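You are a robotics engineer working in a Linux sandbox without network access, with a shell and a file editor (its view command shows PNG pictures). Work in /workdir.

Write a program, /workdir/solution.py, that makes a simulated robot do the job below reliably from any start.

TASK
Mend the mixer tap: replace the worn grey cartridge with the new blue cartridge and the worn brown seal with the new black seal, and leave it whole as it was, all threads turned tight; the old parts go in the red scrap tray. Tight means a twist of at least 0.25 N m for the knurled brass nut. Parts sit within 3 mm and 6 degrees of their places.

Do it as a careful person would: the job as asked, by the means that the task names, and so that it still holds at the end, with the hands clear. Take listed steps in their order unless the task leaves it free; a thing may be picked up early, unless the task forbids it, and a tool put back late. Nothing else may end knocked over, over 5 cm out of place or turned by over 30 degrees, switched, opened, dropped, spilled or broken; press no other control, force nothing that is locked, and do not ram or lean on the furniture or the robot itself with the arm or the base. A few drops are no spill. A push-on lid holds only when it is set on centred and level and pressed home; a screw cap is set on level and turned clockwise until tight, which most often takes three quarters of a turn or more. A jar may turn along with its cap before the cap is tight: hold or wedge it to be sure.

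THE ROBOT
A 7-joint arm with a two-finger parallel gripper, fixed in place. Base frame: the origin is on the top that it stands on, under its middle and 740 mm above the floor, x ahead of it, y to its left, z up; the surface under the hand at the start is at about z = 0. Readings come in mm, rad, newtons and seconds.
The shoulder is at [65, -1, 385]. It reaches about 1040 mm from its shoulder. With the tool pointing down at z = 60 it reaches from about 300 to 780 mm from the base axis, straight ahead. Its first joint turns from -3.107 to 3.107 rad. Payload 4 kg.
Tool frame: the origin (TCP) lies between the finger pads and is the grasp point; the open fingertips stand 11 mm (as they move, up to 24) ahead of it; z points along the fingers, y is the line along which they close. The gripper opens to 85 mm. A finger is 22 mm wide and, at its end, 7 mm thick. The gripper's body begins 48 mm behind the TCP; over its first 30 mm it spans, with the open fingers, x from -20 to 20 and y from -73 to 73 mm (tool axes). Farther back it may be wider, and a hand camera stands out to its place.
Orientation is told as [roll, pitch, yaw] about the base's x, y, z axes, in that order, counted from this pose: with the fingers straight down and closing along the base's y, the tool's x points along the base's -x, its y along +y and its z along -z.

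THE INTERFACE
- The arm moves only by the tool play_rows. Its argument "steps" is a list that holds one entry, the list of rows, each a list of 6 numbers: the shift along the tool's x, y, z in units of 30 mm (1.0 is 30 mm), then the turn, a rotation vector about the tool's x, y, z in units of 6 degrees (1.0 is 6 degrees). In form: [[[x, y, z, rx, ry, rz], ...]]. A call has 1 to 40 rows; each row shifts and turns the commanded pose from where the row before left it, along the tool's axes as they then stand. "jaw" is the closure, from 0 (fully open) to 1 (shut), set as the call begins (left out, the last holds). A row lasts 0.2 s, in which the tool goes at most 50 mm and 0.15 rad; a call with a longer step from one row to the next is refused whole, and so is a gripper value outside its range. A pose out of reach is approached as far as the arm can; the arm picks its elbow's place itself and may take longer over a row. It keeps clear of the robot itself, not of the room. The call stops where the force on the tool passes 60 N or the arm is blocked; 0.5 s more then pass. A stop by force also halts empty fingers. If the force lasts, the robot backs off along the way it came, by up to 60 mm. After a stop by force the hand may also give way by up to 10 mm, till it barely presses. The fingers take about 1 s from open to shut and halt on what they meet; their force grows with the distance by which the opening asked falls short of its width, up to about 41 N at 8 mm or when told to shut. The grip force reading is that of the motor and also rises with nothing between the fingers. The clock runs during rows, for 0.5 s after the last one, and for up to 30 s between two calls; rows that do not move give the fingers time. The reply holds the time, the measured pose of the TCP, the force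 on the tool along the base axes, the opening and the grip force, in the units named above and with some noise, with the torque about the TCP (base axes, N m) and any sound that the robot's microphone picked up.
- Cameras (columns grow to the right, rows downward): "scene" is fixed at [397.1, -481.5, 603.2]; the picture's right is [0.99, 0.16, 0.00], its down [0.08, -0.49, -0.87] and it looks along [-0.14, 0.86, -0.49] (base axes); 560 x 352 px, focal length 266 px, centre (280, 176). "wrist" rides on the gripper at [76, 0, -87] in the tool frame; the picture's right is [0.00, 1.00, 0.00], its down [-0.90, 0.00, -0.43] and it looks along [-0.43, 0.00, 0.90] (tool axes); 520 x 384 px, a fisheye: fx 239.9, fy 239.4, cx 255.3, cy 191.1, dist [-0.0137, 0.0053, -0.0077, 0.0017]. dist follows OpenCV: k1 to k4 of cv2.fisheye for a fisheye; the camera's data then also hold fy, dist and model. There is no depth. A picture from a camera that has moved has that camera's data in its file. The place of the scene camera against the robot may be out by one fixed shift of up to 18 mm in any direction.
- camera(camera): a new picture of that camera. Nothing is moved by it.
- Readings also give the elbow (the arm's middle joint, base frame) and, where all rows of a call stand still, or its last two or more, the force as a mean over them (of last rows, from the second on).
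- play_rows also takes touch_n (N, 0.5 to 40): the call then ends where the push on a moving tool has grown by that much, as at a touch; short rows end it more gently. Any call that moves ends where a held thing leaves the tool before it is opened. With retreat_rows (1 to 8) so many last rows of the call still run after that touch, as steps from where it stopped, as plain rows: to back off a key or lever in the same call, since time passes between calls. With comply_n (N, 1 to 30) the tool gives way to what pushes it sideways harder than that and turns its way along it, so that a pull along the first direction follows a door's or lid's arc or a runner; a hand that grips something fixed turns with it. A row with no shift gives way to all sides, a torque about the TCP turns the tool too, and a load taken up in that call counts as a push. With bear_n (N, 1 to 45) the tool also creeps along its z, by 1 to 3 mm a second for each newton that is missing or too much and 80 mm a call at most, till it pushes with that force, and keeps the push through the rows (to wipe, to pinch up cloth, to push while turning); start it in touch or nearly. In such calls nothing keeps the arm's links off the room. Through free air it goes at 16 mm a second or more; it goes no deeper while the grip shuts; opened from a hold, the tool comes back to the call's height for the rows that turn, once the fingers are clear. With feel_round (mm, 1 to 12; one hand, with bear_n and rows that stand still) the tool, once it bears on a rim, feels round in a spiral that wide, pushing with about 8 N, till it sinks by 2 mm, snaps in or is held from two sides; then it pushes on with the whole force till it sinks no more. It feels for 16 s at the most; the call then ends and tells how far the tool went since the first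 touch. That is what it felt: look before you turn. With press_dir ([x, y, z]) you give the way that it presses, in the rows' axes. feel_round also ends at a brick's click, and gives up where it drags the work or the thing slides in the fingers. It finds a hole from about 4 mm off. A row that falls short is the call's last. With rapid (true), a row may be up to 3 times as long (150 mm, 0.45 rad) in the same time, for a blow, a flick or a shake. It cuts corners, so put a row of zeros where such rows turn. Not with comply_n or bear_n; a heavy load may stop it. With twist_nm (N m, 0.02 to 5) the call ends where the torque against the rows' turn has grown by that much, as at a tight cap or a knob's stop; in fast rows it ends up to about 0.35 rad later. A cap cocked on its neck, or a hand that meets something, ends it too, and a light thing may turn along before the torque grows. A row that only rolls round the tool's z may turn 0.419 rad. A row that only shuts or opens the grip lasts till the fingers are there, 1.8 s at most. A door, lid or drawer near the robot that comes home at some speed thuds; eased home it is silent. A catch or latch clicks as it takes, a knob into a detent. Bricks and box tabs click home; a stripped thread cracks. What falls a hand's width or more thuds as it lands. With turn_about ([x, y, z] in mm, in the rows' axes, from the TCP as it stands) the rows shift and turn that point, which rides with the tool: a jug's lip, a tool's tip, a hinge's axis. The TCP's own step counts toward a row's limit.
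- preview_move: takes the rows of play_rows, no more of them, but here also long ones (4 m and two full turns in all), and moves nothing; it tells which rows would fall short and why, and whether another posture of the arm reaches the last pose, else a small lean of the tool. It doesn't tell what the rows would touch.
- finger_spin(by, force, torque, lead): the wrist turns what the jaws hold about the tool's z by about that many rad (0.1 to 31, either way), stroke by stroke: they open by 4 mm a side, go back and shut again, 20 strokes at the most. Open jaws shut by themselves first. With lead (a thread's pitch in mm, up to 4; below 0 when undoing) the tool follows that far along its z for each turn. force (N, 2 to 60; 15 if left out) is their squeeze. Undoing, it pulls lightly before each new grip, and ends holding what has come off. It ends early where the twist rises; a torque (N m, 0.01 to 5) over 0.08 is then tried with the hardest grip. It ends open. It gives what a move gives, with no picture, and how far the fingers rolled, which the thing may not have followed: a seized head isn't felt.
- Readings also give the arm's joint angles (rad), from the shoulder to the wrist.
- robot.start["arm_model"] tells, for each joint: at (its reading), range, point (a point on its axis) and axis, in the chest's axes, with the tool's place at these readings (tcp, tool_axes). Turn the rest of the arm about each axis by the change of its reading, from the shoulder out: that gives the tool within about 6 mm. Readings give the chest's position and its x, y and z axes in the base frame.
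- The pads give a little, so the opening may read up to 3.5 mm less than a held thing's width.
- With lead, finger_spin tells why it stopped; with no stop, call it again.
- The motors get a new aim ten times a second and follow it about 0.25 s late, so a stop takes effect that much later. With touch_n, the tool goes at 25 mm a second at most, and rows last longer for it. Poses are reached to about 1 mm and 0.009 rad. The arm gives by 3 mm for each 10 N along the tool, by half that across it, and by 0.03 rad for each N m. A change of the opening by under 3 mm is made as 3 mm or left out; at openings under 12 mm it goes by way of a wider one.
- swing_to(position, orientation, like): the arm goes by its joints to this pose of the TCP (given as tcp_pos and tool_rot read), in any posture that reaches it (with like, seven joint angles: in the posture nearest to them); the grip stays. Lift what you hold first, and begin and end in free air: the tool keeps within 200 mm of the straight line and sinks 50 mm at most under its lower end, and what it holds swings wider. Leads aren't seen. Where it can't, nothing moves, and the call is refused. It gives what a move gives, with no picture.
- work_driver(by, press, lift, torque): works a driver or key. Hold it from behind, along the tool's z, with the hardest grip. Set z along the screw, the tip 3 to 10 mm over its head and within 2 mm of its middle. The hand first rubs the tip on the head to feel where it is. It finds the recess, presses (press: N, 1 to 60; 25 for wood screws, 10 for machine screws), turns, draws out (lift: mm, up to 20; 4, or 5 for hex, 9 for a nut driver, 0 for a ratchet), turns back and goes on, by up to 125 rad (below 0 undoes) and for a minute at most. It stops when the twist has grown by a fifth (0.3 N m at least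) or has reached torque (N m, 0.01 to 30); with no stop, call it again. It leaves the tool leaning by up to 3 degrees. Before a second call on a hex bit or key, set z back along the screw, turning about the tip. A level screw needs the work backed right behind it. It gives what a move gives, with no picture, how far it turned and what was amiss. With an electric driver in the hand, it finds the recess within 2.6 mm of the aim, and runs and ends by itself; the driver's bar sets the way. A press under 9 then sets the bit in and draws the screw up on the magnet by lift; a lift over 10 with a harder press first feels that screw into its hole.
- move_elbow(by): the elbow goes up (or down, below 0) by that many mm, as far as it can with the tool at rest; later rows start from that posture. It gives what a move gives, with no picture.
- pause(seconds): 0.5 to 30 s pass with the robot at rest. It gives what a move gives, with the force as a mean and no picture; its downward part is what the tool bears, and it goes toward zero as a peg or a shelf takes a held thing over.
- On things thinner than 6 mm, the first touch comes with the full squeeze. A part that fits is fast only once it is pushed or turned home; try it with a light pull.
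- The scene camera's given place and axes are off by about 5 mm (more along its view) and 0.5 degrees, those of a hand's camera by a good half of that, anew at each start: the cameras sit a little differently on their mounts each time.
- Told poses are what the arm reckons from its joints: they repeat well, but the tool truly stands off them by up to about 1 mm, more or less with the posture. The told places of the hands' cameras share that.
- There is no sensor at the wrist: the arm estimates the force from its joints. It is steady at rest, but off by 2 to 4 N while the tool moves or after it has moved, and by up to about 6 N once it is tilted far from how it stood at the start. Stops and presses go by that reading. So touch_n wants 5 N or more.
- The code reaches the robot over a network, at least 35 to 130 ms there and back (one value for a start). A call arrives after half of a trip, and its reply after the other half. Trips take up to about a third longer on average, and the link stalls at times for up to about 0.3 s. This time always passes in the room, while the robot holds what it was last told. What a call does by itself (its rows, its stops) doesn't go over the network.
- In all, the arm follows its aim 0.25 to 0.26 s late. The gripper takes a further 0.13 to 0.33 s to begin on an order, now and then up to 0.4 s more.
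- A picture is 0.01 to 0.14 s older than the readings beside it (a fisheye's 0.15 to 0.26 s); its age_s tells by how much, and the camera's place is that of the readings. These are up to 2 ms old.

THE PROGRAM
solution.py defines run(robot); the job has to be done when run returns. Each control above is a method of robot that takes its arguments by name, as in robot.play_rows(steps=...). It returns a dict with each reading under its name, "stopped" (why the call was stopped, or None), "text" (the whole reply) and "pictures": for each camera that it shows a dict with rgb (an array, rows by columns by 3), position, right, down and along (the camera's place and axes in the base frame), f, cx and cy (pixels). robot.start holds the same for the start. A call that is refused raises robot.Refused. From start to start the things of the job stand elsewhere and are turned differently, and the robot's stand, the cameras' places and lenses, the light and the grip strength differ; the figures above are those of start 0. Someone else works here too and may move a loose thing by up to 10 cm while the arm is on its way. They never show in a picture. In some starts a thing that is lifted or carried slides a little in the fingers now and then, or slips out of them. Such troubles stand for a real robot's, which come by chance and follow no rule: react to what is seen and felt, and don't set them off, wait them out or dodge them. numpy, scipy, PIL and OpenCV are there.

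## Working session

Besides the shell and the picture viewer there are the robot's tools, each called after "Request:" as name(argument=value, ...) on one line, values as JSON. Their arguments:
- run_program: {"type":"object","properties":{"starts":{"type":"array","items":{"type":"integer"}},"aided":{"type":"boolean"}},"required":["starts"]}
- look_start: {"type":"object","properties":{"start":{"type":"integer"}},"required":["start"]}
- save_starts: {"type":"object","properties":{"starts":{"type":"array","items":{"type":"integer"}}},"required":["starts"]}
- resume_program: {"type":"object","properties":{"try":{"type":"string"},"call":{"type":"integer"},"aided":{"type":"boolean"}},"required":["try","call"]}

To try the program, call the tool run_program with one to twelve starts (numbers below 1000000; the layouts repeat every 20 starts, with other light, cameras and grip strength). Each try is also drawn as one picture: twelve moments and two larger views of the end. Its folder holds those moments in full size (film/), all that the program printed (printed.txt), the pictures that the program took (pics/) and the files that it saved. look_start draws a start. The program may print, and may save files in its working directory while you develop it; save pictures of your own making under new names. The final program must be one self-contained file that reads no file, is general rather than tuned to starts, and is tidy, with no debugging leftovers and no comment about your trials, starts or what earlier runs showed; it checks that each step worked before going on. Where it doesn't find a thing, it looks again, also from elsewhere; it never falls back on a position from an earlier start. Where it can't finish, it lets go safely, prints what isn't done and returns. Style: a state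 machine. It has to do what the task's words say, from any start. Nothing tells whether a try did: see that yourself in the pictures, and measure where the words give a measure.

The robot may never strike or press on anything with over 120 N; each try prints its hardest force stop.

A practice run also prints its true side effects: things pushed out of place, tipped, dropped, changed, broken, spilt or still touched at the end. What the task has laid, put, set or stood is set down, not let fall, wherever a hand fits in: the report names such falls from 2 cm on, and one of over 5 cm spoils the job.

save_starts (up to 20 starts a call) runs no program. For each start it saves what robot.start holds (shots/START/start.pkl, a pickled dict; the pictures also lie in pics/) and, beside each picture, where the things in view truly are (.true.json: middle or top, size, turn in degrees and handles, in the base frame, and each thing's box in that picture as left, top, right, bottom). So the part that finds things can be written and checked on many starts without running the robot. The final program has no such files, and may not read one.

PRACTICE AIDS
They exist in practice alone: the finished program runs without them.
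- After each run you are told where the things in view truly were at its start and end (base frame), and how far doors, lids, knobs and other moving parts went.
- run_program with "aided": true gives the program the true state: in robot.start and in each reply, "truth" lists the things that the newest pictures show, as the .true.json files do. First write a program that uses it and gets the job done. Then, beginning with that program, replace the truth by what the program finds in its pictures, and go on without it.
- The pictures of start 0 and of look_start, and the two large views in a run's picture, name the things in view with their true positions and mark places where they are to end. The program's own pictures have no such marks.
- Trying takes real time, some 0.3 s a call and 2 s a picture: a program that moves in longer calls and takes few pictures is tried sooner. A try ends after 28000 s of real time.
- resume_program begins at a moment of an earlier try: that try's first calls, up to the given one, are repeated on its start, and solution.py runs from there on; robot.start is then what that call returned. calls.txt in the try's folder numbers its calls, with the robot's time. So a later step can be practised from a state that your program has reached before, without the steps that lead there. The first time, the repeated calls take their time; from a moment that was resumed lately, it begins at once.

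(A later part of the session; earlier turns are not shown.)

```bash
cd /workdir/dev && cat lg.sh; cat wrap.py; cat hook_cycle.py hook_drop.py; cat sim.py; cat x1.py x8.py x11.py
```

```text
#!/bin/bash
# lg.sh run from to [width]
sed 's/q \[[^]]*\]//; s/play_//; s/Tz [-0-9.]* //; s/ t [0-9.]* \[/ [/; s/: the force on the tool changed.*/ touch/' ../runs/$1/log.txt | awk -v a=$2 -v b=$3 '/^    \.[0-9]+ /{n=substr($1,2)+0} n>b{exit} n>=a' | tr -s ' ' | cut -c1-${4:-150}


# ======== development wrapper
import builtins, traceback, pickle, time, sys
_log = open('log.txt', 'w')
def print(*a): builtins.print(*a, file=_log, flush=True)
np.set_printoptions(precision=1, suppress=True, linewidth=200)
G = dict(n=0, pic=0, truth={})
class Proxy:
    def __init__(s, r): s.r = r; s.start = r.start; s.Refused = r.Refused
    def __getattr__(s, name):
        def call(**kw):
            G['n'] += 1
            rep = getattr(s.r, name)(**kw)
            for t in rep.get('truth') or []: G['truth'][t['name']] = t
            if name == 'camera':
                R = G['job']; a = R.arm; d = dict(rep['pictures']['wrist']); d.update(tcp=a.reply['tcp_pos'], rot=a.reply['tool_rot'], width=a.opening, truth=rep.get('truth'), mount=R.bench.mount, white=R.bench.white, tap=R.bench.tap.pose)
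                pickle.dump(d, open(f'p{G["n"]}.pkl', 'wb')); G['pic'] = G['n']
                for t in rep.get('truth') or []:
                    if R.steps and R.bench.clutter is not None and t['name'] == TN.get(R.part.name, R.part.name): print('    T', apply(np.linalg.inv(R.bench.tap.pose), t['centre']), 'tilt', t['tilt'], 'yaw', t['yaw'], t['foot_top_z'])
            elif name == 'preview_move': print('      preview', repr(rep.get('would fall short'))[:150])
            else:
                extra = [l for l in rep['text'].split('\n') if not l.startswith(('clock', 'tcp_pos', 'tool_rot', 'ft_', 'width', 'finger_force', 'elbow', 'chest', 'mean force', 'joint', 'stops so'))]
                opts = {k: (round(v, 2) if isinstance(v, float) else v) for k, v in kw.items() if k not in ('steps', 'like', 'position', 'orientation')}
                T = G['job'].bench.tap.pose; p = np.array(rep['tcp_pos']); p = p if T is None else apply(np.linalg.inv(T), p)
                print(f'    .{G["n"]} {name[:5]}', len(kw['steps'][0]) if 'steps' in kw else '', opts or '', 't', rep['clock'], p, f"L{math.degrees(math.hypot(*rep['tool_rot'][:2])):.1f}", 'F', rep['ft_force'], 'Tz', rep['ft_torque'][2], 'w', rep['width'], 'q', np.array(rep['joint angles'])[[2, 5, 6]], ' | '.join(x[:70] for x in extra))
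            return rep
        return call
def short(x):
    T = G['job'].bench.tap.pose
    if isinstance(x, np.ndarray) and x.shape == (4, 4):
        y = x if T is None else relative(T, x)
        return f'<{y[:3, 3]} tilt {math.degrees(tilt_of(y)):.0f} yaw {math.degrees(heading(y[:3, 0])):.0f}>'
    if isinstance(x, (tuple, list)): return '(' + ' '.join(short(y) for y in x if not isinstance(y, (View, list))) + ')'
    if isinstance(x, (float, np.floating)): return f'{x:.2f}'
    if isinstance(x, Thing): return x.name
    if isinstance(x, Grip): return f'Grip{short(x.tool)} w{x.width}+{x.play} up{x.up}'
    if isinstance(x, np.ndarray): return str(x.round(2).tolist())
    return '' if isinstance(x, (View, Bench, Repair)) else str(x)
def spy(owner, name, args=slice(0, 0)):
    f = owner[name] if isinstance(owner, dict) else getattr(owner, name)
    def g(*a, **k):
        t0 = time.process_time(); r = f(*a, **k); print(f'  {name}{short(a[args])} -> {short(r)} p{G["pic"]} {time.process_time() - t0:.1f}s'); return r
    owner.__setitem__(name, g) if isinstance(owner, dict) else setattr(owner, name, g)
for n in ('examine', 'examine_tap', 'follow'): spy(Bench, n, slice(1, 2))
_bare = Bench.is_bare
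def _is_bare(s, view, tool):
    points = apply(tool, np.vstack([s.load, hand_points(round(s.arm.opening + PLAY))])); pixels = view.project(np.unique(np.round(points[points[:, 2] < 40] / 3) * [3, 3, 0], axis=0))
    r = _bare(s, view, tool); print(f"  is_bare {r} {sample(view.open - view.mask('green', 'red'), pixels).mean():.2f} open {sample(view.open, pixels).mean():.2f} p{G['pic']}"); return r
Bench.is_bare = _is_bare
for n in ('is_seated', 'choose_grip'): spy(Repair, n)
for n in ('fit_in_hand', 'calibrate'): spy(globals(), n)
_lk = likeness
def likeness(thing, views, pose):
    r = _lk(thing, views, pose); who = sys._getframe(1).f_code.co_name
    if who in ('is_seated', 'take'): print(f'   L[{who}] {thing.name} {r:.2f} {short(pose)}')
    return r
TN = {'handle': 'mixer handle', 'shroud': 'chrome shroud', 'nut': 'knurled brass nut', 'worn seal': 'worn brown seal', 'worn cartridge': 'worn grey cartridge', 'new cartridge': 'new blue cartridge', 'new seal': 'new black seal'}
def state_spy(name):
    f = getattr(Repair, name)
    def g(s):
        print(f'{name.upper()} [{s.part.name if s.steps else ""}] call {G["n"]} t {s.arm.reply["clock"]}')
        if name == 'begin_step': pickle.dump({k: v for k, v in dict(aim=s.arm.aim, mount=s.bench.mount, white=s.bench.white, yaw=s.bench.yaw, poses=[t.pose for t in (s.bench.tap, s.bench.scrap_tray, s.bench.spares_tray, *s.bench.parts)], left=len(s.steps), call=G['n'], placed=[p.name for p in s.placed]).items()}, open(f'state{len(s.steps)}.pkl', 'wb'))
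        if 'HOOK' in globals():
            r = HOOK(s, name)
            if r: return r
        try: r = f(s)
        except (Failed, Slipped): raise
        except Exception: print(traceback.format_exc()); raise
        if name == 'survey':
            print('  survey', *[f'{t.name} {short(t.pose)}' for t in (s.bench.scrap_tray, s.bench.spares_tray, *s.bench.parts[-2:])]); np.save('clutter.npy', s.bench.clutter.heights.astype(np.uint16))
        if name == 'locate' and s.steps and s.part.pose is not None and r == s.take and (t := G['truth'].get(TN.get(s.part.name, s.part.name))):
            print('  truth - mine', np.array(t['centre']) - s.part.place, 'tilt', t['tilt'], 'yaw', t['yaw'], round(math.degrees(heading(s.part.pose[:3, 0]))))
        return r
    setattr(Repair, name, g)
for n in STATES: state_spy(n)
def run(robot):
    G['job'] = Repair(Proxy(robot))
    try: G['job'].run()
    except Exception: print(traceback.format_exc()); builtins.print('crash', traceback.format_exc()[-300:]); raise
    builtins.print('left', len(G['job'].steps))

PDROP = 0.9
_init = Repair.__init__
def init(s, robot):
    _init(s, robot); h = s.bench.parts[0]
    s.steps = [(h, ASIDE), (h, FITTED)] * 4
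Repair.__init__ = init

import random
_follow = Arm.follow
def follow(self, poses, **o):
    rng = G.setdefault('rng', random.Random(int(abs(self.robot.start['tcp_pos'][0]) * 1000 + self.robot.start['pictures']['wrist']['rgb'].sum())))
    J = G['job']
    if self.holding and sys._getframe(1).f_code.co_name == 'travel' and J.tries == 1 and G.get('dropped') != len(J.steps) and rng.random() < PDROP:
        G['dropped'] = len(J.steps)
        k = rng.randrange(1, max(2, len(poses) - 2)); _follow(self, poses[:k], **o)
        print('FORCED DROP'); _follow(self, poses[k:k + 3], jaw=max(0, 1 - (self.opening + 24) / 85)); self.holding = False; self.aim = self.tool
        raise Slipped
    return _follow(self, poses, **o)
Arm.follow = follow
PDROP = 0.3
"""offline: rebuild a Repair object from a run's saved state, without a robot"""
import pickle, math, sys, time, os, glob
import numpy as np, cv2
from tools import load, sheet
for f in 'p_head p_shape p_things p_hand p_view p_calib p_find p_arm p_chart p_repair'.split(): exec(compile(open(f+'.py').read(),f,'exec'))
np.set_printoptions(precision=2,suppress=True,linewidth=200)
cv2.setNumThreads(1)
class Fake:
    Refused=KeyError
    def __init__(s,p): s.start=dict(tcp_pos=p['tcp'],tool_rot=p['rot'],width=p['width'],pictures={'wrist':p},stopped=None); s.start['joint angles']=[0]*7
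def job(d,left,pic):
    p=load(f'../runs/{d}/p{pic}.pkl'); R=Repair(Fake(p)); S=load(f'../runs/{d}/state{left}.pkl'); b=R.bench
    b.mount,b.white,b.yaw=S['mount'],S['white'],S['yaw']
    for t,q in zip((b.tap,b.scrap_tray,b.spares_tray,*b.parts),S['poses']): t.pose=q
    b.clutter=Chart(b.tap.place); b.clutter.heights=np.load(f'../runs/{d}/clutter.npy').astype(np.float32)
    R.steps=R.steps[len(R.steps)-left:]; R.d=d; R.arm.reply['joint angles'][6]=twist_of(R.arm.aim)
    return R
def look(R,pic,hide=()):
    p=load(f'../runs/{R.d}/p{pic}.pkl'); R.arm.reply.update(tcp_pos=p['tcp'],tool_rot=p['rot'],width=p['width']); R.arm.aim=R.arm.tool; R.arm.reply['joint angles'][6]=twist_of(R.arm.aim)
    R.arm.picture=lambda:p
    v=R.bench.look().without(hide); v.pic=p; v.tool=R.arm.tool; return v
def zoom(v,centre,half,s,curves=(),img=None):
    q=v.project(np.array(centre,float)); x0,y0=(q-half).round().astype(int)
    M=np.array([[1/s,0,x0+.5/s-.5],[0,1/s,y0+.5/s-.5]]); im=cv2.warpAffine(v.pic['rgb'] if img is None else img,M,(int(2*half*s),int(2*half*s)),flags=cv2.INTER_CUBIC|cv2.WARP_INVERSE_MAP)
    for P,col in curves:
        for u in (v.project(P)-[x0,y0]+.5)*s-.5: cv2.circle(im,(int(round(u[0]*8)),int(round(u[1]*8))),7,col,-1,cv2.LINE_AA,3)
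    return im
def draw(v,shape,pose,half=45,s=3,mid=None):
    o=shape.outline(eye_in(pose,v)); c=apply(pose,(shape.hull.min(0)+shape.hull.max(0))/2) if mid is None else mid
    return zoom(v,c,half,s,[(apply(pose,o[:,:3]),(255,0,255))])
from multiprocessing import Pool
def pmap(f,jobs):
    with Pool(2) as P: return [r for r in P.map(f,jobs,1) if r is not None]
import sys,glob,cv2,numpy as np
d=sys.argv[1]; a,b=int(sys.argv[2]),int(sys.argv[3])
fs=sorted(glob.glob(f'../runs/{d}/pics/*wrist.png')); print([f[-13:-10] for f in fs])
fs=[f for f in fs if a<=int(f[-13:-10])<=b]; ims=[]
for f in fs:
    im=cv2.resize(cv2.imread(f)[:300,40:480],None,fx=.66,fy=.66,interpolation=cv2.INTER_AREA); cv2.putText(im,f[-13:-10],(2,14),0,.5,(0,255,255),1); ims.append(im)
while len(ims)%4: ims.append(ims[0]*0)
cv2.imwrite('/tmp/a.png',np.vstack([np.hstack(ims[i:i+4]) for i in range(0,len(ims),4)]))
# x8.py run left pics... : views round the truth of the current part + chart
from ex import *
d,left=sys.argv[1],int(sys.argv[2]); ps=list(map(int,sys.argv[3:])); R=job(d,left,ps[0]); b=R.bench; part=R.part; vs=[look(R,p) for p in ps]
T=[t for v in vs for t in v.pic['truth'] if t['name']==TN[part.name]][0]; c=np.array(T['centre'])
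g=grid(np.arange(-150,150,1),np.arange(-150,150,1),[0])@b.tap.pose[:3,:3].T+c*[1,1,0]
h=b.chart(part).at(g).reshape(300,300).T[::-1]
cv2.imwrite('/tmp/a.png',np.hstack([cv2.applyColorMap(np.clip(h*2,0,255).astype(np.uint8),cv2.COLORMAP_JET)]+[zoom(v,c,100,1.5)[...,::-1] for v in vs]))
# after each drop: where it was let go, and truth positions with times
import sys,re,glob,numpy as np
for d in sorted(sum((glob.glob(f'../runs/{a}_start*') for a in sys.argv[1:]),[])):
    on=None; t=0
    for l in open(d+'/log.txt'):
        if m:=re.match(r'    \.(\d+) .* t ([\d.]+) \[([^\]]*)\]',l): t=float(m[2]); p=np.array(m[3].split(),float)
        if l.startswith('RECOVER'): on=[re.search(r'\[(.*)\]',l)[1],p.round(),t,[]]
        elif on and l.startswith('    T '): on[3].append((t-on[2],np.array(re.search(r'\[([^\]]*)\]',l)[1].split(),float),int(re.search(r'tilt (\d+)',l)[1])))
        elif on and l.startswith(('TAKE','BEGIN','Stopped')):
            if on[0] in('nut','shroud') or not on[3] or np.linalg.norm(on[3][0][1]-on[3][-1][1])>3:
                print(d[8:].replace('_start','/'),on[0],on[1].astype(int),*[f't{a:.0f} {b[:2].round().astype(int)} {c}' for a,b,c in (on[3][:1]+on[3][-1:]*int(bool(on[3]) and np.linalg.norm(on[3][0][1]-on[3][-1][1])>3))])
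            on=None
```

```bash
cd /workdir/dev && python x11.py 040 | head -60; ls /workdir/runs/040_start69; ./lg.sh /workdir/runs/040_start69 45 130 170
```

```text
calls.txt
clutter.npy
film
film.png
log.txt
p10.pkl
p115.pkl
p128.pkl
p131.pkl
p137.pkl
p140.pkl
p143.pkl
p146.pkl
p149.pkl
p152.pkl
p155.pkl
p158.pkl
p161.pkl
p164.pkl
p167.pkl
p17.pkl
p170.pkl
p173.pkl
p176.pkl
p189.pkl
p192.pkl
p195.pkl
p198.pkl
p201.pkl
p204.pkl
p207.pkl
p210.pkl
p213.pkl
p216.pkl
p219.pkl
p22.pkl
p222.pkl
p225.pkl
p228.pkl
p232.pkl
p235.pkl
p238.pkl
p241.pkl
p244.pkl
p26.pkl
p273.pkl
p276.pkl
p279.pkl
p29.pkl
p296.pkl
p299.pkl
p302.pkl
p305.pkl
p308.pkl
p311.pkl
p338.pkl
p34.pkl
p341.pkl
p356.pkl
p359.pkl
p362.pkl
p365.pkl
p368.pkl
p381.pkl
p384.pkl
p387.pkl
p39.pkl
p390.pkl
p393.pkl
p396.pkl
p399.pkl
p4.pkl
p402.pkl
p405.pkl
p408.pkl
p412.pkl
p415.pkl
p418.pkl
p421.pkl
p424.pkl
p427.pkl
p43.pkl
p430.pkl
p433.pkl
p436.pkl
p439.pkl
p442.pkl
p445.pkl
p448.pkl
p451.pkl
p454.pkl
p457.pkl
p460.pkl
p463.pkl
p466.pkl
p469.pkl
p58.pkl
p61.pkl
p64.pkl
p7.pkl
p71.pkl
p74.pkl
p77.pkl
p80.pkl
p83.pkl
p86.pkl
p89.pkl
p92.pkl
pics
printed.txt
solution.py
state7.pkl
state8.pklsed: can't read ../runs//workdir/runs/040_start69/log.txt: No such file or directory
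```

```bash
cd /workdir/dev && ./lg.sh 040_start69 45 142 150 | grep -v "rows 1 \[" | head -90
```

```text
 .45 2 [ -0.4 0.2 171.8] L0.1 F [-0.2, -0.5, -1.1] w 56.3 
 .46 8 {'touch_n': 12} [ -0.2 0.2 131.6] L0.1 F [0.8, -1.0, -0.2] w 56.3 
 .47 1 {'jaw': 1.0} [ -0.1 0.3 131.9] L0.1 F [0.8, -1.1, -0.1] w 41.9 
LIFT [handle] call 47 t 69.3
 .48 6 [ 0.2 0.2 154.2] L0.1 F [0.0, 0.6, -2.3] w 41.9 
 .49 1 [ 0.2 0.2 156.6] L0.1 F [0.6, 1.3, -3.0] w 41.9 
SET_DOWN [handle] call 49 t 71.9
 .50 8 [-91.1 29.2 120.9] L0.1 F [0.2, 0.6, -1.0] w 41.9 
FORCED DROP
 .51 3 {'jaw': 0.22} [-112.2 36.2 76.8] L0.2 F [0.2, -1.1, 0.4] w 66.1 heard: thud
RECOVER [handle] call 51 t 75.4
The handle has slipped out of the fingers.
 .52 1 {'jaw': 0.34} [-112.2 36.3 77. ] L0.1 F [0.2, -1.1, 0.4] w 56.0 
 .53 2 [-112.3 35.4 127.8] L0.1 F [1.8, 1.5, 0.2] w 56.0 
 .54 pause {'seconds': 2} [-112.1 35.4 127.3] L0.1 F [1.8, 1.7, -0.2] w 56.0 
LOCATE [handle] call 54 t 80.2
 .55 1 {'jaw': 0.0} [-112.1 35.4 127.3] L0.1 F [1.7, 1.7, -0.2] w 85.1 
 .56 4 [-111.9 35.7 240.2] L0.1 F [1.6, 0.8, -1.2] w 85.1 
 .57 1 [-111.9 35.8 240.3] L0.1 F [1.6, 0.8, -1.1] w 85.1 
 T [-102.9 105.7 45. ] tilt 90 yaw -36.0 [-9.0, 98.0]
 .59 30 [-309.2 136.3 191.4] L0.3 F [2.4, 1.6, 0.5] w 85.1 
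 .60 1 [-309.6 136. 191.3] L0.3 F [1.9, 1.6, 0.7] w 85.1 
 T [-102.9 105.7 45. ] tilt 90 yaw -36.0 [-9.0, 98.0]
 .62 6 [-377.2 202.9 240.4] L0.1 F [1.8, -0.4, 0.7] w 85.1 
 .63 1 [-376.9 202.5 240.6] L0.3 F [1.8, -0.4, 0.5] w 85.1 
 T [-102.9 105.7 45. ] tilt 90 yaw -36.0 [-9.0, 98.0]
 examine(handle) -> (0.00 None) p64 3.5s
 .65 move_ {'by': 300} [-376.5 202.8 240.1] L0.3 F [1.7, 0.5, -0.7] w 85.1 out of reach, approached as far as the arm can: row 1
 .66 4 [-376.2 202.1 342.3] L0.3 F [-0.7, 1.6, -1.8] w 85.1 
 .68 4 [-377.2 203.5 240.1] L0.1 F [1.6, 0.2, -0.5] w 85.1 
 .69 14 [-162.8 45.6 126. ] L0.2 F [-0.4, -0.8, -0.1] w 85.1 
 .70 1 [-161.4 44.9 126. ] L0.2 F [-0.2, 0.2, -0.8] w 85.1 
 T [-102.9 105.7 45. ] tilt 90 yaw -36.0 [-9.0, 98.0]
 .72 5 [-94.9 112.7 191.9] L0.2 F [0.1, -0.2, -0.2] w 85.1 
 .73 1 [-95.6 112.5 191.6] L0.2 F [0.4, 0.5, 0.0] w 85.1 
 T [-102.9 105.7 45. ] tilt 90 yaw -36.0 [-9.0, 98.0]
 examine(handle) -> (0.00 None) p74 4.3s
 .75 16 [-356.8 -260.5 125.5] L25.4 F [2.5, 0.9, -0.5] w 85.1 
 .76 1 [-356.2 -260.2 125.8] L25.4 F [2.6, 0.2, -0.2] w 85.1 
 T [-102.9 105.7 45. ] tilt 90 yaw -36.0 [-9.0, 98.0]
 .78 5 [-357.2 -165. 125.3] L13.6 F [1.5, 0.0, -0.2] w 85.1 
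 .79 1 [-356.8 -165.3 125.6] L13.5 F [1.2, -0.2, -0.3] w 85.1 
 T [-102.9 105.7 45. ] tilt 90 yaw -36.0 [-9.0, 98.0]
 examine(handle) -> (0.06 <[-363.5 -140.1 25. ] tilt 180 yaw -132>) p80 4.7s
 .81 26 [-119.5 29.9 240.1] L0.3 F [1.2, -0.8, 0.2] w 85.1 
 .82 1 [-119.2 29.9 240.6] L0.2 F [0.8, -0.5, 0.4] w 85.1 
 T [-102.9 105.7 45. ] tilt 90 yaw -36.0 [-9.0, 98.0]
 .84 17 [-131.5 49.3 124.8] L0.3 F [1.7, 1.5, 1.3] w 85.1 
 .85 1 [-131.5 49.3 124.8] L0.2 F [1.7, 1.5, 1.4] w 85.1 
 T [-102.9 105.7 45. ] tilt 90 yaw -36.0 [-9.0, 98.0]
 .87 6 [-63.9 115.8 198.6] L0.1 F [0.2, -0.2, -0.3] w 85.1 
 .88 1 [-63.8 115.8 198.9] L0.1 F [0.2, -0.3, -0.2] w 85.1 
 T [-102.9 105.7 45. ] tilt 90 yaw -36.0 [-9.0, 98.0]
 examine(handle) -> (0.00 None) p89 4.6s
 .90 18 [-247.8 -99.5 239.4] L0.2 F [2.0, 0.3, -0.6] w 85.1 
 .91 1 [-247.4 -98.9 239.8] L0.2 F [1.8, -0.1, -1.0] w 85.1 
 T [-102.9 105.7 45. ] tilt 90 yaw -36.0 [-9.0, 98.0]
 .93 12 [-339.4 -88. 201. ] L0.7 F [-0.1, 0.5, -0.3] w 85.1 out of reach, approached as far as the arm can: row 5 (row 5: the arm 
 .94 5 [-339.1 -88.4 340.5] L0.3 F [1.4, 0.5, -1.5] w 85.1 
 .96 9 [-354.7 -85.9 320.8] L0.2 F [0.9, 1.0, -0.3] w 85.1 out of reach, approached as far as the arm can: row 1 (row 1: the arm 
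 .97 1 [-354.7 -86.1 340.7] L0.2 F [0.8, 0.3, -2.6] w 85.1 
 .99 8 [-362.8 -83.4 316.8] L0.6 F [1.4, 0.8, -0.2] w 85.1 out of reach, approached as far as the arm can: row 1 (row 1: the arm 
 .100 1 [-362.7 -83.6 317.1] L0.6 F [1.5, 0.7, 0.0] w 85.1 out of reach, approached as far as the arm can: row 1 (row 1: the arm 
 .101 2 {'touch_n': 10} [-329.1 -46.4 316.6] L0.6 F [0.1, -1.5, -0.6] w 85.1 
 .102 1 [-329.3 -47. 340.2] L0.2 F [2.2, -0.5, -2.0] w 85.1 
 .104 7 [-373.7 -55.2 239.6] L0.6 F [1.5, 0.2, 0.2] w 85.1 out of reach, approached as far as the arm can: row 4 (row 4: the arm 
 .105 4 [-373.1 -55. 274.4] L0.6 F [0.1, -0.4, -1.3] w 85.1 out of reach, approached as far as the arm can: row 2 (row 2: the arm 
 .106 2 {'touch_n': 10} [-344.4 -14.1 274.5] L0.7 F [0.3, 0.7, 0.8] w 85.1 
 .107 3 [-344.4 -14.5 341.1] L0.1 F [1.7, 1.3, 0.0] w 85.1 
 examine(handle) -> (0.00 None) p92 0.2s
 .109 move_ {'by': 300} [-344.5 -14.5 340.4] L0.0 F [1.7, 1.4, 0.3] w 85.1 out of reach, approached as far as the arm can: row 1
 .110 1 [-344.5 -14.5 340.5] L0.0 F [1.7, 1.3, 0.3] w 85.1 
 .112 1 [-344.5 -14.5 340.5] L0.0 F [1.7, 1.3, 0.3] w 85.1 
 .113 32 [-558.2 11.7 126.2] L0.3 F [0.8, 0.7, -1.2] w 85.1 
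 .114 1 [-557.9 11.9 126.4] L0.3 F [0.9, 0.7, -1.1] w 85.1 
 T [-102.9 105.7 45. ] tilt 90 yaw -36.0 [-9.0, 98.0]
 .116 5 [-597.2 -27.1 156.8] L0.1 F [1.2, 0.4, -1.0] w 85.1 out of reach, approached as far as the arm can: row 3 (row 3: the arm 
 .117 7 [-596.5 -27.5 340.2] L0.2 F [1.4, 0.7, -2.1] w 85.1 
 .119 7 [-612.1 -43.9 228.5] L0.1 F [-0.1, -0.2, -0.6] w 85.1 out of reach, approached as far as the arm can: row 4 (row 4: the arm 
 .120 4 [-611.3 -43.5 341. ] L0.2 F [1.4, 0.3, -1.5] w 85.1 
 examine(handle) -> (0.00 None) p115 2.4s
 .122 move_ {'by': 300} [-611.3 -43.4 340.2] L0.0 F [1.3, 0.0, -1.0] w 85.1 out of reach, approached as far as the arm can: row 1
 .123 1 [-611.3 -43.4 340.2] L0.0 F [1.4, 0.1, -1.0] w 85.1 
 .125 1 [-611.3 -43.4 340.2] L0.0 F [1.4, 0.0, -0.9] w 85.1 
 .126 8 [-510.8 52.6 125.3] L0.2 F [2.4, 0.8, -1.6] w 85.1 
 .127 1 [-510.8 52.6 125.2] L0.2 F [2.5, 0.8, -1.5] w 85.1 
 T [-102.9 105.7 45. ] tilt 90 yaw -36.0 [-9.0, 98.0]
 .129 3 [-577.9 -14.5 124.6] L0.2 F [0.2, 0.9, -0.6] w 85.1 
 .130 1 [-577.6 -14.4 124.5] L0.2 F [1.1, 1.3, -0.9] w 85.1 
 T [-102.9 105.7 45. ] tilt 90 yaw -36.0 [-9.0, 98.0]
```

```bash
cd /workdir/dev && for s in 64 76; do echo == $s; grep -E "^(RECOVER|TAKE|    T |  examine)" ../runs/040_start$s/log.txt | awk '/^    T/{ if($0!=last) print; last=$0; next} /^  examine/{n++; next} {if(n)print "   (" n " examines)"; n=0; print}' | cut -c1-110 | head -70; done
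```

```text
== 64
    T [ -0.  -30.9 119. ] tilt 2 yaw -131.0 [105.0, 133.0]
TAKE [handle] call 43 t 62.5
RECOVER [handle] call 51 t 76.0
    T [-122.1  130.9   43. ] tilt 136 yaw -132.0 [-5.0, 90.0]
   (16 examines)
TAKE [handle] call 231 t 577.4
    T [-94.6 -49.3  93. ] tilt 137 yaw -129.0 [45.0, 140.0]
    T [ -92.8 -101.1   13. ] tilt 180 yaw -110.0 [0.0, 25.0]
   (2 examines)
TAKE [handle] call 259 t 632.1
RECOVER [handle] call 268 t 649.0
    T [ -86.7 -175.8   13. ] tilt 180 yaw -162.0 [0.0, 25.0]
   (1 examines)
TAKE [handle] call 281 t 681.4
    T [ -81.  -281.7   72. ] tilt 155 yaw 50.0 [46.0, 98.0]
    T [-121.  -239.6   16. ] tilt 90 yaw 128.0 [-12.0, 45.0]
   (1 examines)
TAKE [handle] call 309 t 733.4
    T [-117.5 -205.9   69. ] tilt 90 yaw 129.0 [41.0, 97.0]
    T [-114.  -218.8   13. ] tilt 0 yaw -157.0 [0.0, 25.0]
   (1 examines)
TAKE [handle] call 334 t 791.3
    T [-113.4 -219.6   13. ] tilt 0 yaw -157.0 [0.0, 25.0]
    T [ -0.  -30.9 145. ] tilt 0 yaw -132.0 [132.0, 157.0]
    T [ -0.  -30.9 119. ] tilt 0 yaw -132.0 [107.0, 132.0]
TAKE [handle] call 368 t 835.8
RECOVER [handle] call 375 t 846.5
    T [  -1.  -212.1   16. ] tilt 90 yaw -179.0 [-12.0, 45.0]
   (17 examines)
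TAKE [handle] call 571 t 1341.4
RECOVER [handle] call 582 t 1368.3
    T [  20.9 -212.7   13. ] tilt 0 yaw 167.0 [0.0, 25.0]
   (1 examines)
TAKE [handle] call 595 t 1398.5
    T [  0.7 -30.2 145. ] tilt 0 yaw -132.0 [132.0, 158.0]
    T [ -0.8 -31.5 119. ] tilt 1 yaw -132.0 [105.0, 133.0]
TAKE [handle] call 630 t 1448.9
RECOVER [handle] call 638 t 1461.2
    T [-118.3  -76.9   13. ] tilt 180 yaw 93.0 [0.0, 25.0]
   (2 examines)
TAKE [handle] call 658 t 1501.9
    T [ -77.1 -170.    81. ] tilt 154 yaw -151.0 [49.0, 114.0]
RECOVER [handle] call 670 t 1531.6
    T [-102.6 -206.    13. ] tilt 180 yaw -131.0 [0.0, 25.0]
   (1 examines)
TAKE [handle] call 683 t 1560.5
    T [ -80.2 -198.2   73. ] tilt 154 yaw -133.0 [47.0, 98.0]
    T [-119.5 -238.3   16. ] tilt 90 yaw 148.0 [-12.0, 45.0]
   (1 examines)
TAKE [handle] call 712 t 1607.4
    T [-166.6 -221.3   69. ] tilt 90 yaw 176.0 [41.0, 97.0]
    T [-115.4 -276.1   13. ] tilt 0 yaw 101.0 [0.0, 25.0]
   (1 examines)
TAKE [handle] call 734 t 1646.4
    T [-115.4 -276.1   13. ] tilt 0 yaw 100.0 [0.0, 25.0]
    T [ -0.  -30.9 145. ] tilt 0 yaw -132.0 [132.0, 158.0]
    T [ -0.8 -31.5 119. ] tilt 1 yaw -132.0 [105.0, 133.0]
TAKE [handle] call 769 t 1698.5
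RECOVER [handle] call 777 t 1711.6
    T [-98.4  18.3  13. ] tilt 0 yaw -143.0 [0.0, 25.0]
   (3 examines)
TAKE [handle] call 809 t 1784.1
    T [-99.1  17.6  13. ] tilt 0 yaw -144.0 [0.0, 25.0]
RECOVER [handle] call 820 t 1801.4
    T [-157.8   31.    13. ] tilt 180 yaw 65.0 [0.0, 25.0]
   (1 examines)
TAKE [handle] call 833 t 1835.2
    T [ -71.5 -159.7   70. ] tilt 154 yaw -145.0 [50.0, 91.0]
    T [-120.1 -178.8   16. ] tilt 90 yaw 130.0 [-12.0, 45.0]
   (1 examines)
== 76
    T [ -0.3 -31.9 119. ] tilt 2 yaw -39.0 [105.0, 133.0]
TAKE [handle] call 42 t 55.2
RECOVER [handle] call 50 t 66.9
    T [-249.8  -36.6   17. ] tilt 0 yaw -98.0 [4.0, 29.0]
   (33 examines)
TAKE [handle] call 441 t 1056.1
    T [-249.8  -36.6   17. ] tilt 0 yaw -97.0 [4.0, 29.0]
RECOVER [handle] call 452 t 1087.8
    T [-130.1   15.4   18. ] tilt 153 yaw 163.0 [-6.0, 43.0]
   (2 examines)
TAKE [handle] call 487 t 1174.3
    T [-139.3 -237.6   75. ] tilt 154 yaw 98.0 [47.0, 103.0]
    T [-141.9 -184.6   16. ] tilt 90 yaw 179.0 [-12.0, 45.0]
   (1 examines)
TAKE [handle] call 514 t 1226.8
    T [-109.5 -130.6   68. ] tilt 90 yaw -180.0 [40.0, 96.0]
    T [-113.4 -146.6   13. ] tilt 0 yaw -99.0 [0.0, 25.0]
   (1 examines)
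TAKE [handle] call 536 t 1267.6
    T [  0.5 -31.3 145. ] tilt 1 yaw -38.0 [132.0, 158.0]
    T [  0.4 -32.7 118. ] tilt 3 yaw -38.0 [104.0, 133.0]
TAKE [handle] call 569 t 1327.9
RECOVER [handle] call 577 t 1341.0
    T [-135.5 -191.1   16. ] tilt 90 yaw 164.0 [-12.0, 45.0]
   (1 examines)
TAKE [handle] call 596 t 1384.1
    T [-115.7 -172.6   76. ] tilt 90 yaw 14.0 [47.0, 105.0]
    T [-114.7 -183.4   13. ] tilt 0 yaw -72.0 [0.0, 25.0]
   (2 examines)
TAKE [handle] call 625 t 1433.1
    T [-114.7 -183.4   13. ] tilt 0 yaw -71.0 [0.0, 25.0]
RECOVER [handle] call 636 t 1451.8
    T [-134.   -56.7   16. ] tilt 90 yaw 77.0 [-12.0, 45.0]
   (3 examines)
TAKE [handle] call 677 t 1549.0
   (1 examines)
TAKE [handle] call 699 t 1595.0
   (7 examines)
TAKE [handle] call 799 t 1876.8
    T [-164.7 -146.5   82. ] tilt 90 yaw 13.0 [46.0, 117.0]
    T [-150.9 -150.9   13. ] tilt 0 yaw 88.0 [0.0, 25.0]
   (1 examines)
TAKE [handle] call 823 t 1921.3
    T [-151.7 -151.5   13. ] tilt 0 yaw 88.0 [0.0, 25.0]
    T [ -0.1 -30.5 145. ] tilt 0 yaw -39.0 [132.0, 157.0]
    T [ -0.3 -31.9 118. ] tilt 3 yaw -40.0 [103.0, 134.0]
TAKE [handle] call 860 t 1973.8
RECOVER [handle] call 868 t 1985.7
    T [-211.5   64.4   13. ] tilt 180 yaw 29.0 [0.0, 25.0]
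   (2 examines)
TAKE [handle] call 888 t 2027.5
RECOVER [handle] call 897 t 2046.6
    T [ -87.6 -106.8   13. ] tilt 180 yaw 73.0 [0.0, 25.0]
   (1 examines)
TAKE [handle] call 910 t 2080.9
    T [-116.8 -119.9   65. ] tilt 180 yaw 73.0 [53.0, 78.0]
    T [-120.6 -140.8   13. ] tilt 180 yaw 73.0 [0.0, 25.0]
   (1 examines)
TAKE [handle] call 931 t 2135.8
    T [ -55.5 -283.3   69. ] tilt 154 yaw 101.0 [44.0, 94.0]
    T [   0.1 -282.4   16. ] tilt 90 yaw 21.0 [-12.0, 45.0]
   (1 examines)
TAKE [handle] call 958 t 2180.0
    T [   6.7 -249.    69. ] tilt 90 yaw 20.0 [41.0, 97.0]
    T [ -10.3 -254.9   13. ] tilt 0 yaw -62.0 [0.0, 25.0]
   (1 examines)
TAKE [handle] call 980 t 2217.3
    T [  -9.7 -255.7   13. ] tilt 0 yaw -62.0 [0.0, 25.0]
    T [  0.4 -32.7 145. ] tilt 0 yaw -39.0 [133.0, 158.0]
    T [ -1.  -32.5 119. ] tilt 1 yaw -38.0 [106.0, 132.0]
```

```bash
cd /workdir/dev && ./lg.sh 040_start76 636 812 150 | grep -vE "^ \.[0-9]+ 1 \[" | grep -v "^ T " | cut -c1-140 | head -130
```

```text
 .636 3 {'jaw': 0.22} [-15.2 -22.7 166.6] L0.2 F [-0.2, -0.1, 1.1] w 66.0 
RECOVER [handle] call 636 t 1451.8
The handle has slipped out of the fingers.
 .637 1 {'jaw': 0.34} [-15.1 -22.8 166.4] L0.2 F [-1.1, 0.0, 1.1] w 56.1 
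 .638 2 [-15.2 -23.4 216.9] L0.1 F [0.3, 0.7, 0.6] w 56.1 
 .639 pause {'seconds': 2} [-15.1 -23.4 216.3] L0.1 F [0.2, 0.7, 0.7] w 56.1 
LOCATE [handle] call 639 t 1456.7
 .640 1 {'jaw': 0.0} [-15.1 -23.4 216.3] L0.1 F [0.1, 0.6, 0.9] w 85.1 
 .641 2 [ 0.5 -0.7 169.9] L0.3 F [-2.3, -0.5, 1.0] w 85.1 
 .642 swing [ -0.2 0.4 170. ] L0.4 F [-0.2, -0.7, 0.6] w 85.1 
 L[is_seated] handle 0.02 <[ 0.5 -0. 105.9] tilt 0 yaw -1>
 is_seated() -> False p644 0.1s
 .645 3 [ -0.3 90. 190.6] L0.3 F [0.9, -0.3, 0.1] w 85.1 
 .648 3 [ -0.4 -10.1 190.5] L0.2 F [0.3, 0.2, 1.5] w 85.1 
 examine_tap(handle) -> (0.11 <[-7.5 -1.9 84.9] tilt 168 yaw -176>) p650 6.2s
 .651 2 [-15.2 -23. 240.8] L0.2 F [0.9, 0.1, 1.4] w 85.1 
 .654 10 [-312.4 52.3 125.3] L0.2 F [0.7, -0.5, 0.8] w 85.1 
 .657 3 [-312.9 -43. 124.8] L2.7 F [0.1, -0.6, 1.3] w 85.1 
 follow(spares tray) -> 57.03 p659 3.1s
 follow(new seal) -> 0.00 p659 0.0s
 .660 35 [-275.6 -38.4 124.8] L0.3 F [1.0, -1.2, 1.4] w 85.1 
 .663 3 [-356.7 -38.3 124.3] L7.9 F [0.5, -1.5, 1.0] w 85.1 
 examine(handle) -> (0.15 <[-315.4 -52.7 25.9] tilt 81 yaw 44>) p665 16.8s
 .666 35 [-281.5 21.5 124.2] L0.2 F [0.1, 0.4, 1.8] w 85.1 
 .669 3 [-282.5 -73.7 124.9] L1.3 F [-0.2, -0.5, 1.6] w 85.1 
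 follow(spares tray) -> 0.41 p671 0.1s
 follow(new seal) -> 0.00 p671 0.0s
 .672 34 [-238. -64.7 123.7] L0.2 F [-0.1, 0.3, 1.1] w 85.1 
 .675 3 [-317.1 -65.2 123.4] L6.3 F [0.8, -0.8, 0.8] w 85.1 
 examine(handle) -> (0.21 <[-307.9 -52.2 31.6] tilt 90 yaw 5>) p677 13.0s
 truth - mine [115.5 -85.2 -8.8] tilt 90 yaw 77.0 -34
TAKE [handle] call 677 t 1549.0
 choose_grip() -> Grip<[-305.1 -64.5 64.8] tilt 174 yaw -175> w25.0+14.0 up[0. 0. 1.] p677 0.2s
 .678 1 {'jaw': 0.54} [-317.4 -65.2 123.1] L6.3 F [0.6, -0.2, 1.2] w 39.2 
 .679 2 [-300.8 -64.3 102.7] L6.5 F [-0.9, -0.3, 1.1] w 39.2 
 L[take] handle 0.31 <[-307.4 -54.2 31.6] tilt 90 yaw 7>
 .683 8 {'touch_n': 12} [-304.4 -66. 64.5] L6.4 F [0.3, 0.1, 1.2] w 39.2 
 .684 1 {'jaw': 1.0} [-304.5 -65.9 64.5] L5.8 F [-0.3, 0.4, 1.6] w 0.0 
 .685 1 {'jaw': 0.54} [-304.5 -65.9 64.5] L5.8 F [-0.2, 0.4, 1.5] w 38.7 
 .686 2 [-300.3 -65.7 104.6] L5.8 F [1.2, 0.5, 0.9] w 38.7 
LOCATE [handle] call 686 t 1568.3
 .687 1 {'jaw': 0.0} [-299.8 -65.6 104.4] L6.2 F [1.1, 0.1, 1.1] w 85.1 
 .688 36 [-276.7 22.2 124.9] L0.4 F [0.3, 0.4, 1.8] w 85.1 
 .691 3 [-277.2 -73.6 125.5] L0.9 F [0.4, 0.0, 1.4] w 85.1 
 follow(spares tray) -> 0.09 p693 0.1s
 follow(new seal) -> 0.00 p693 0.0s
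 .694 34 [-238.9 -66.5 124.8] L0.1 F [0.2, -0.1, 0.9] w 85.1 
 .697 3 [-318.8 -66.9 125.1] L6.5 F [0.1, -0.3, 0.9] w 85.1 
 examine(handle) -> (0.20 <[-308.6 -54.8 38.3] tilt 90 yaw 7>) p699 13.1s
 truth - mine [117.5 -84.6 -13. ] tilt 90 yaw 77.0 -32
TAKE [handle] call 699 t 1595.0
 choose_grip() -> Grip<[-305.5 -67.1 71.6] tilt 174 yaw -173> w25.0+14.0 up[0. 0. 1.] p699 0.2s
 .700 1 {'jaw': 0.54} [-319.4 -66.6 125. ] L6.5 F [0.5, -0.7, 0.9] w 39.2 
 .701 2 [-301.4 -68.2 110.4] L6.2 F [0.6, 0.5, 1.1] w 39.2 
 L[take] handle 0.38 <[-308. -55.1 38.3] tilt 90 yaw 8>
 .705 8 {'touch_n': 12} [-304.9 -66.5 71.8] L6.1 F [-0.5, -1.3, 0.9] w 39.2 
 .706 1 {'jaw': 1.0} [-304.9 -66.5 71.7] L6.1 F [-0.4, -1.3, 1.0] w 0.0 
 .707 1 {'jaw': 0.54} [-304.9 -66.5 71.7] L6.1 F [-0.4, -1.1, 0.9] w 38.7 
 .708 2 [-300.2 -65.5 111.7] L6.0 F [-0.2, -0.9, 0.6] w 38.7 
LOCATE [handle] call 708 t 1614.5
 .709 1 {'jaw': 0.0} [-300.2 -65.4 111.7] L6.1 F [-0.8, -0.7, 0.8] w 85.1 
 .710 36 [-277.2 22.8 125.2] L0.2 F [-0.8, 0.2, 1.4] w 85.1 
 .713 3 [-278.2 -72.7 125. ] L1.3 F [0.1, 0.0, 1.1] w 85.1 
 follow(spares tray) -> 0.36 p715 0.1s
 follow(new seal) -> 0.00 p715 0.0s
 .716 34 [-236.2 -60.7 124.9] L0.2 F [0.6, 0.0, 0.3] w 85.1 
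 .719 3 [-316.9 -61.1 125.2] L5.7 F [0.8, -0.6, 1.0] w 85.1 
 examine(handle) -> (0.19 <[-311.8 -54.8 28.1] tilt 90 yaw 7>) p721 14.4s
 .722 35 [-251.3 -9.2 240. ] L0.1 F [0.6, -0.1, 0.9] w 85.1 
 .725 4 [-274.5 20.7 124.4] L0.3 F [1.0, 0.0, 2.3] w 85.1 
 .728 3 [-274.4 -74.9 124.3] L0.6 F [-0.4, -0.2, 1.3] w 85.1 
 follow(spares tray) -> 0.26 p730 0.1s
 follow(new seal) -> 0.00 p730 0.0s
 .731 34 [-235.7 -61.5 124.6] L0.2 F [-0.4, -0.3, 1.2] w 85.1 
 .734 3 [-316.6 -61.7 124.9] L5.7 F [0.2, 0.0, 1.4] w 85.1 
 examine(handle) -> (0.19 <[-306.9 -55.1 24.8] tilt 90 yaw 8>) p736 14.4s
 .737 14 [107.2 47.2 123.8] L0.2 F [0.5, 0.7, 1.5] w 85.1 
 .740 6 [ 39.5 114.1 214.2] L0.1 F [-0.2, 0.9, 0.7] w 85.1 
 examine(handle) -> (0.00 None) p742 4.0s
 .743 move_ {'by': 300} [ 39.9 114.1 215.2] L0.1 F [0.6, 0.5, 1.9] w 85.1 out of reach, approached as far as the arm can: row 1
 .744 swing [ 39.1 113.2 215.9] L0.0 F [0.7, 0.0, 0.9] w 85.1 
 .745 30 [-297.9 48.7 124.9] L0.2 F [0.8, 0.5, 1.0] w 85.1 
 .748 3 [-298.4 -46.5 125.6] L1.0 F [0.1, -0.4, 0.6] w 85.1 
 follow(spares tray) -> 0.50 p750 0.1s
 follow(new seal) -> 0.00 p750 0.0s
 .751 34 [-240.6 -62.9 125. ] L0.1 F [0.5, -0.5, 0.8] w 85.1 
 .754 3 [-321.1 -63.1 125.1] L6.4 F [-0.3, -0.9, 0.5] w 85.1 
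 examine(handle) -> (0.16 <[-309.7 -53.6 44. ] tilt 90 yaw 5>) p756 13.8s
 .757 35 [-207.8 -82.9 240.5] L0.3 F [0.4, 0.4, 0.7] w 85.1 
 .760 move_ {'by': 300} [-208.3 -82.8 240.5] L0.3 F [0.0, 0.4, 1.4] w 85.1 out of reach, approached as far as the arm can: row 1
 .761 4 [-208.5 -82.9 340.2] L0.2 F [-0.8, -0.7, 1.7] w 85.1 
 .762 swing [-207.9 -82.5 339.4] L0.3 F [1.5, -1.0, 1.1] w 85.1 
 .763 4 [-208.7 -82.7 239.5] L0.4 F [0.7, 0.3, 2.2] w 85.1 
 .764 6 [-281.5 67.7 124.9] L0.3 F [0.2, 0.3, 0.5] w 85.1 
 .767 3 [-280.9 -27.3 124.8] L0.2 F [1.4, 0.3, 0.3] w 85.1 
 follow(spares tray) -> 0.82 p769 0.1s
 follow(new seal) -> 0.00 p769 0.0s
 .770 34 [-244.1 -22.5 124.9] L0.3 F [0.7, -0.3, 1.4] w 85.1 
 .773 3 [-324.2 -23. 124.7] L1.4 F [0.1, -0.2, 0.4] w 85.1 
 examine(handle) -> (0.09 <[-307.3 -35.2 29. ] tilt 180 yaw -55>) p775 14.3s
 .776 34 [-291.4 25.7 123.8] L0.2 F [0.5, -0.1, 0.3] w 85.1 
 .779 3 [-291.6 -69.6 124. ] L2.6 F [0.8, 0.1, 1.1] w 85.1 
 follow(spares tray) -> 0.85 p781 0.1s
 follow(new seal) -> 0.00 p781 0.0s
 .782 35 [-224.5 -61. 123.9] L0.2 F [0.5, 0.5, 0.5] w 85.1 
 .785 3 [-304.2 -61.4 124.4] L3.9 F [0.0, -0.6, 1.3] w 85.1 
 examine(handle) -> (0.21 <[-296.2 -53.1 24.8] tilt 90 yaw 9>) p787 15.1s
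 .788 35 [-135.8 35.7 123.4] L0.2 F [0.5, -0.6, 1.3] w 85.1 
 .791 3 [-136.7 -59.4 124.3] L0.0 F [0.6, 0.6, 1.5] w 85.1 
 follow(new cartridge) -> 0.00 p793 0.1s
 .794 12 [-174.1 -58.1 124.1] L0.3 F [0.8, 0.2, 0.2] w 85.1 
 .797 3 [-94.2 -58.3 124.1] L0.1 F [0.0, 0.3, 1.0] w 85.1 
 examine(handle) -> (0.28 <[-158. -33.8 20.8] tilt 90 yaw 113>) p799 12.9s
 truth - mine [ 0.3 -0.7 -0.7] tilt 90 yaw 77.0 75
TAKE [handle] call 799 t 1876.8
 choose_grip() -> Grip<[-143.9 -35. 52.6] tilt 154 yaw -67> w25.0+7.0 up[0. 0. 1.] p799 0.2s
 .800 1 {'jaw': 0.62} [-94.1 -58.1 123.8] L0.1 F [0.1, 0.5, 1.1] w 31.7 
 .801 13 [-137.3 -51.7 87.6] L26.0 F [1.2, -0.6, 1.3] w 31.7 
 L[take] handle 0.34 <[-158.5 -35. 20.8] tilt 90 yaw 114>
 .806 8 {'touch_n': 12} [-144.4 -34.6 52. ] L25.9 F [0.3, -0.4, 1.1] w 31.7 
 .808 1 {'jaw': 1.0} [-144. -35.4 53.2] L25.4 F [0.4, -0.2, 1.2] w 25.3 
LIFT [handle] call 808 t 1896.8
SET_DOWN [handle] call 808 t 1896.8
 preview None
 .810 23 [-187.1 -176.2 105.9] L0.6 F [0.9, -0.2, -0.2] w 25.3 
 is_bare True 0.00 open 0.57 p812
```

```bash
cd /workdir/dev && cat w3.py; python w3.py 040 | cut -c1-220; cat ../runs/040_start76/printed.txt | tail
```

```text
# lists the moves of things that were not being handled
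import sys,glob,os,re,numpy as np
from tools import load
np.set_printoptions(precision=0,suppress=True)
TN = {'handle': 'mixer handle', 'shroud': 'chrome shroud', 'nut': 'knurled brass nut', 'worn seal': 'worn brown seal', 'worn cartridge': 'worn grey cartridge', 'new cartridge': 'new blue cartridge', 'new seal': 'new black seal'}
for d in sorted(sum((glob.glob(f'../runs/{a}_start*') for a in sys.argv[1:]),[])):
    steps=[(int(c),TN.get(n,n)) for n,c in re.findall(r'BEGIN_STEP \[(.*)\] call (\d+)',open(d+'/log.txt').read())]
    cur=lambda p:([n for c,n in steps if c<p] or [''])[-1]
    last={}
    for p in sorted(int(os.path.basename(f)[1:-4]) for f in glob.glob(d+'/p*.pkl')):
        P=load(f'{d}/p{p}.pkl')
        for t in P['truth'] or []:
            n=t['name']
            if 'centre' not in t: continue
            c=np.array(t['centre'])
            if n in last and np.linalg.norm(c-last[n][1])>6 and n not in (cur(p),cur(last[n][0])): print(d[8:],n,last[n][0],p,cur(last[n][0]),'/',cur(p),last[n][1],c-last[n][1],'yaw',t['yaw']-last[n][2])
            last[n]=(p,c,t['yaw'])
040_start64 new blue cartridge 662 668 mixer handle / mixer handle [610. 398.  40.] [ 6. -3.  0.] yaw -9.0
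040_start64 new black seal 662 668 mixer handle / mixer handle [652. 438.   8.] [ 11. -10.   0.] yaw -8.0
040_start64 spares tray 662 668 mixer handle / mixer handle [632. 419.   8.] [ 8. -6.  0.] yaw -8.0
040_start70 new blue cartridge 397 412 mixer handle / mixer handle [412.  22.  40.] [-3. -8.  0.] yaw -1.0
040_start70 new black seal 397 412 mixer handle / mixer handle [357.  41.   8.] [ -3. -10.   0.] yaw -1.0
040_start70 spares tray 397 412 mixer handle / mixer handle [384.  32.   8.] [ -4. -13.   0.] yaw -1.0
040_start76 new blue cartridge 42 57 mixer handle / mixer handle [401. -51.  40.] [-45.  66.   0.] yaw 131.0
040_start76 new black seal 42 57 mixer handle / mixer handle [350. -23.   8.] [-19.   2.   0.] yaw 10.0
040_start76 new blue cartridge 634 644 mixer handle / mixer handle [353.  16.  40.] [-17.  15.   0.] yaw -5.0
040_start76 new black seal 634 644 mixer handle / mixer handle [327. -20.   8.] [-30.  28.   0.] yaw -4.0
040_start76 spares tray 634 644 mixer handle / mixer handle [372. -34.   8.] [-42.  34.   0.] yaw -6.0
left 0
```

```bash
cd /workdir/dev && ./lg.sh 040_start64 375 572 150 | grep -E "examine|2[34][0-9]\.?[0-9]? ?\] L" | grep -vE "^ \.[0-9]+ (move_|swing)" | awk '!/^ \.[0-9]+ 1 \[/' | cut -c1-90; cat ex.py
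```

```text
 examine_tap(handle) -> (0.12 <[-5.6 -4.7 88.7] tilt 172 yaw -176>) p388 6.5s
 .389 2 [-14.6 4.5 240.4] L0.1 F [-0.3, 0.1, -0.8] w 85.1 
 examine(handle) -> (0.00 None) p397 4.3s
 examine(handle) -> (0.13 <[-206. -86.5 24.8] tilt 90 yaw -2>) p409 13.3s
 examine(handle) -> (0.00 None) p415 4.0s
 .416 13 [-120.2 30.5 239.4] L0.2 F [-0.8, 0.7, 1.0] w 85.1 
 examine(handle) -> (0.08 <[-181.7 -101.4 29. ] tilt 180 yaw -7>) p430 13.0s
 examine(handle) -> (0.30 <[109.7 210.3 25. ] tilt 180 yaw -11>) p436 3.0s
 examine(handle) -> (0.00 None) p443 2.9s
 examine(handle) -> (0.09 <[-174.6 -38.7 29. ] tilt 180 yaw 176>) p458 13.8s
 examine(handle) -> (0.08 <[63.8 22.7 31. ] tilt 180 yaw -179>) p470 14.0s
 examine(handle) -> (0.08 <[ 40.9 -34.7 31. ] tilt 180 yaw 3>) p482 14.3s
 .483 34 [119.2 31.1 240.9] L0.1 F [-0.5, 0.1, -0.6] w 85.1 
 examine(handle) -> (0.15 <[-280.3 -82.9 33. ] tilt 90 yaw -7>) p497 14.1s
 examine(handle) -> (0.08 <[62.1 27.3 31. ] tilt 180 yaw -177>) p509 13.8s
 .510 34 [-121.8 29.9 241.1] L0.2 F [-1.0, -0.1, 0.0] w 85.1 
 examine(handle) -> (0.08 <[-181.8 -101. 29. ] tilt 180 yaw -7>) p524 14.4s
 .528 7 [-94.3 142.6 230.3] L0.3 F [-0.6, 0.9, -0.9] w 85.1 
 examine(handle) -> (0.00 None) p530 3.8s
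 examine(handle) -> (0.00 None) p540 3.9s
 .541 30 [195.6 -68.2 239.8] L0.2 F [-1.6, 0.7, 0.2] w 85.1 
 .547 4 [195.7 -68.8 239.4] L0.2 F [-1.0, 0.3, -0.2] w 85.1 
 examine(handle) -> (0.10 <[-171.9 -39.9 29. ] tilt 180 yaw 174>) p559 13.1s
 examine(handle) -> (0.23 <[ -12.3 -180.1 20.8] tilt 90 yaw -46>) p571 13.7s
from sim import *
import re
TN = {'handle': 'mixer handle', 'shroud': 'chrome shroud', 'nut': 'knurled brass nut', 'worn seal': 'worn brown seal', 'worn cartridge': 'worn grey cartridge', 'new cartridge': 'new blue cartridge', 'new seal': 'new black seal','pressure ring':'pressure ring'}
def cases(*runs):
    out=[]
    for d in sorted(sum((glob.glob(f'../runs/{a}_start*') for a in runs),[])):
        pics=sorted(int(os.path.basename(f)[1:-4]) for f in glob.glob(d+'/p*.pkl')); left=15; rec=False
        for l in open(d+'/log.txt'):
            if l.startswith('BEGIN_STEP'): left-=1; rec=False
            if l.startswith('RECOVER'): rec=True
            m=re.match(r'  examine\((.*)\) -> \((-?[\d.]+) (?:<\[([^\]]*)\])?.* p(\d+)',l)
            if m: p=int(m[4]); out.append(dict(d=d[8:],left=left,name=m[1],score=float(m[2]),a=pics[pics.index(p)-1],b=p,rec=rec))
    return out
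def setup(c):
    R=job(c['d'],c['left'],c['a']); b=R.bench; vs=[look(R,c['a']),look(R,c['b'])]; part=R.part
    t0,t1=vs[0].tool[:3,3],vs[1].tool[:3,3]; spot=(t0+(t1-t0)*105/115)*[1,1,0]
    T=[t for v in vs for t in v.pic['truth'] if t['name']==TN[part.name]]
    it=iter(vs); b.looks=lambda tools:vs
    return R,part,vs,spot,(T[0] if T else None)
```

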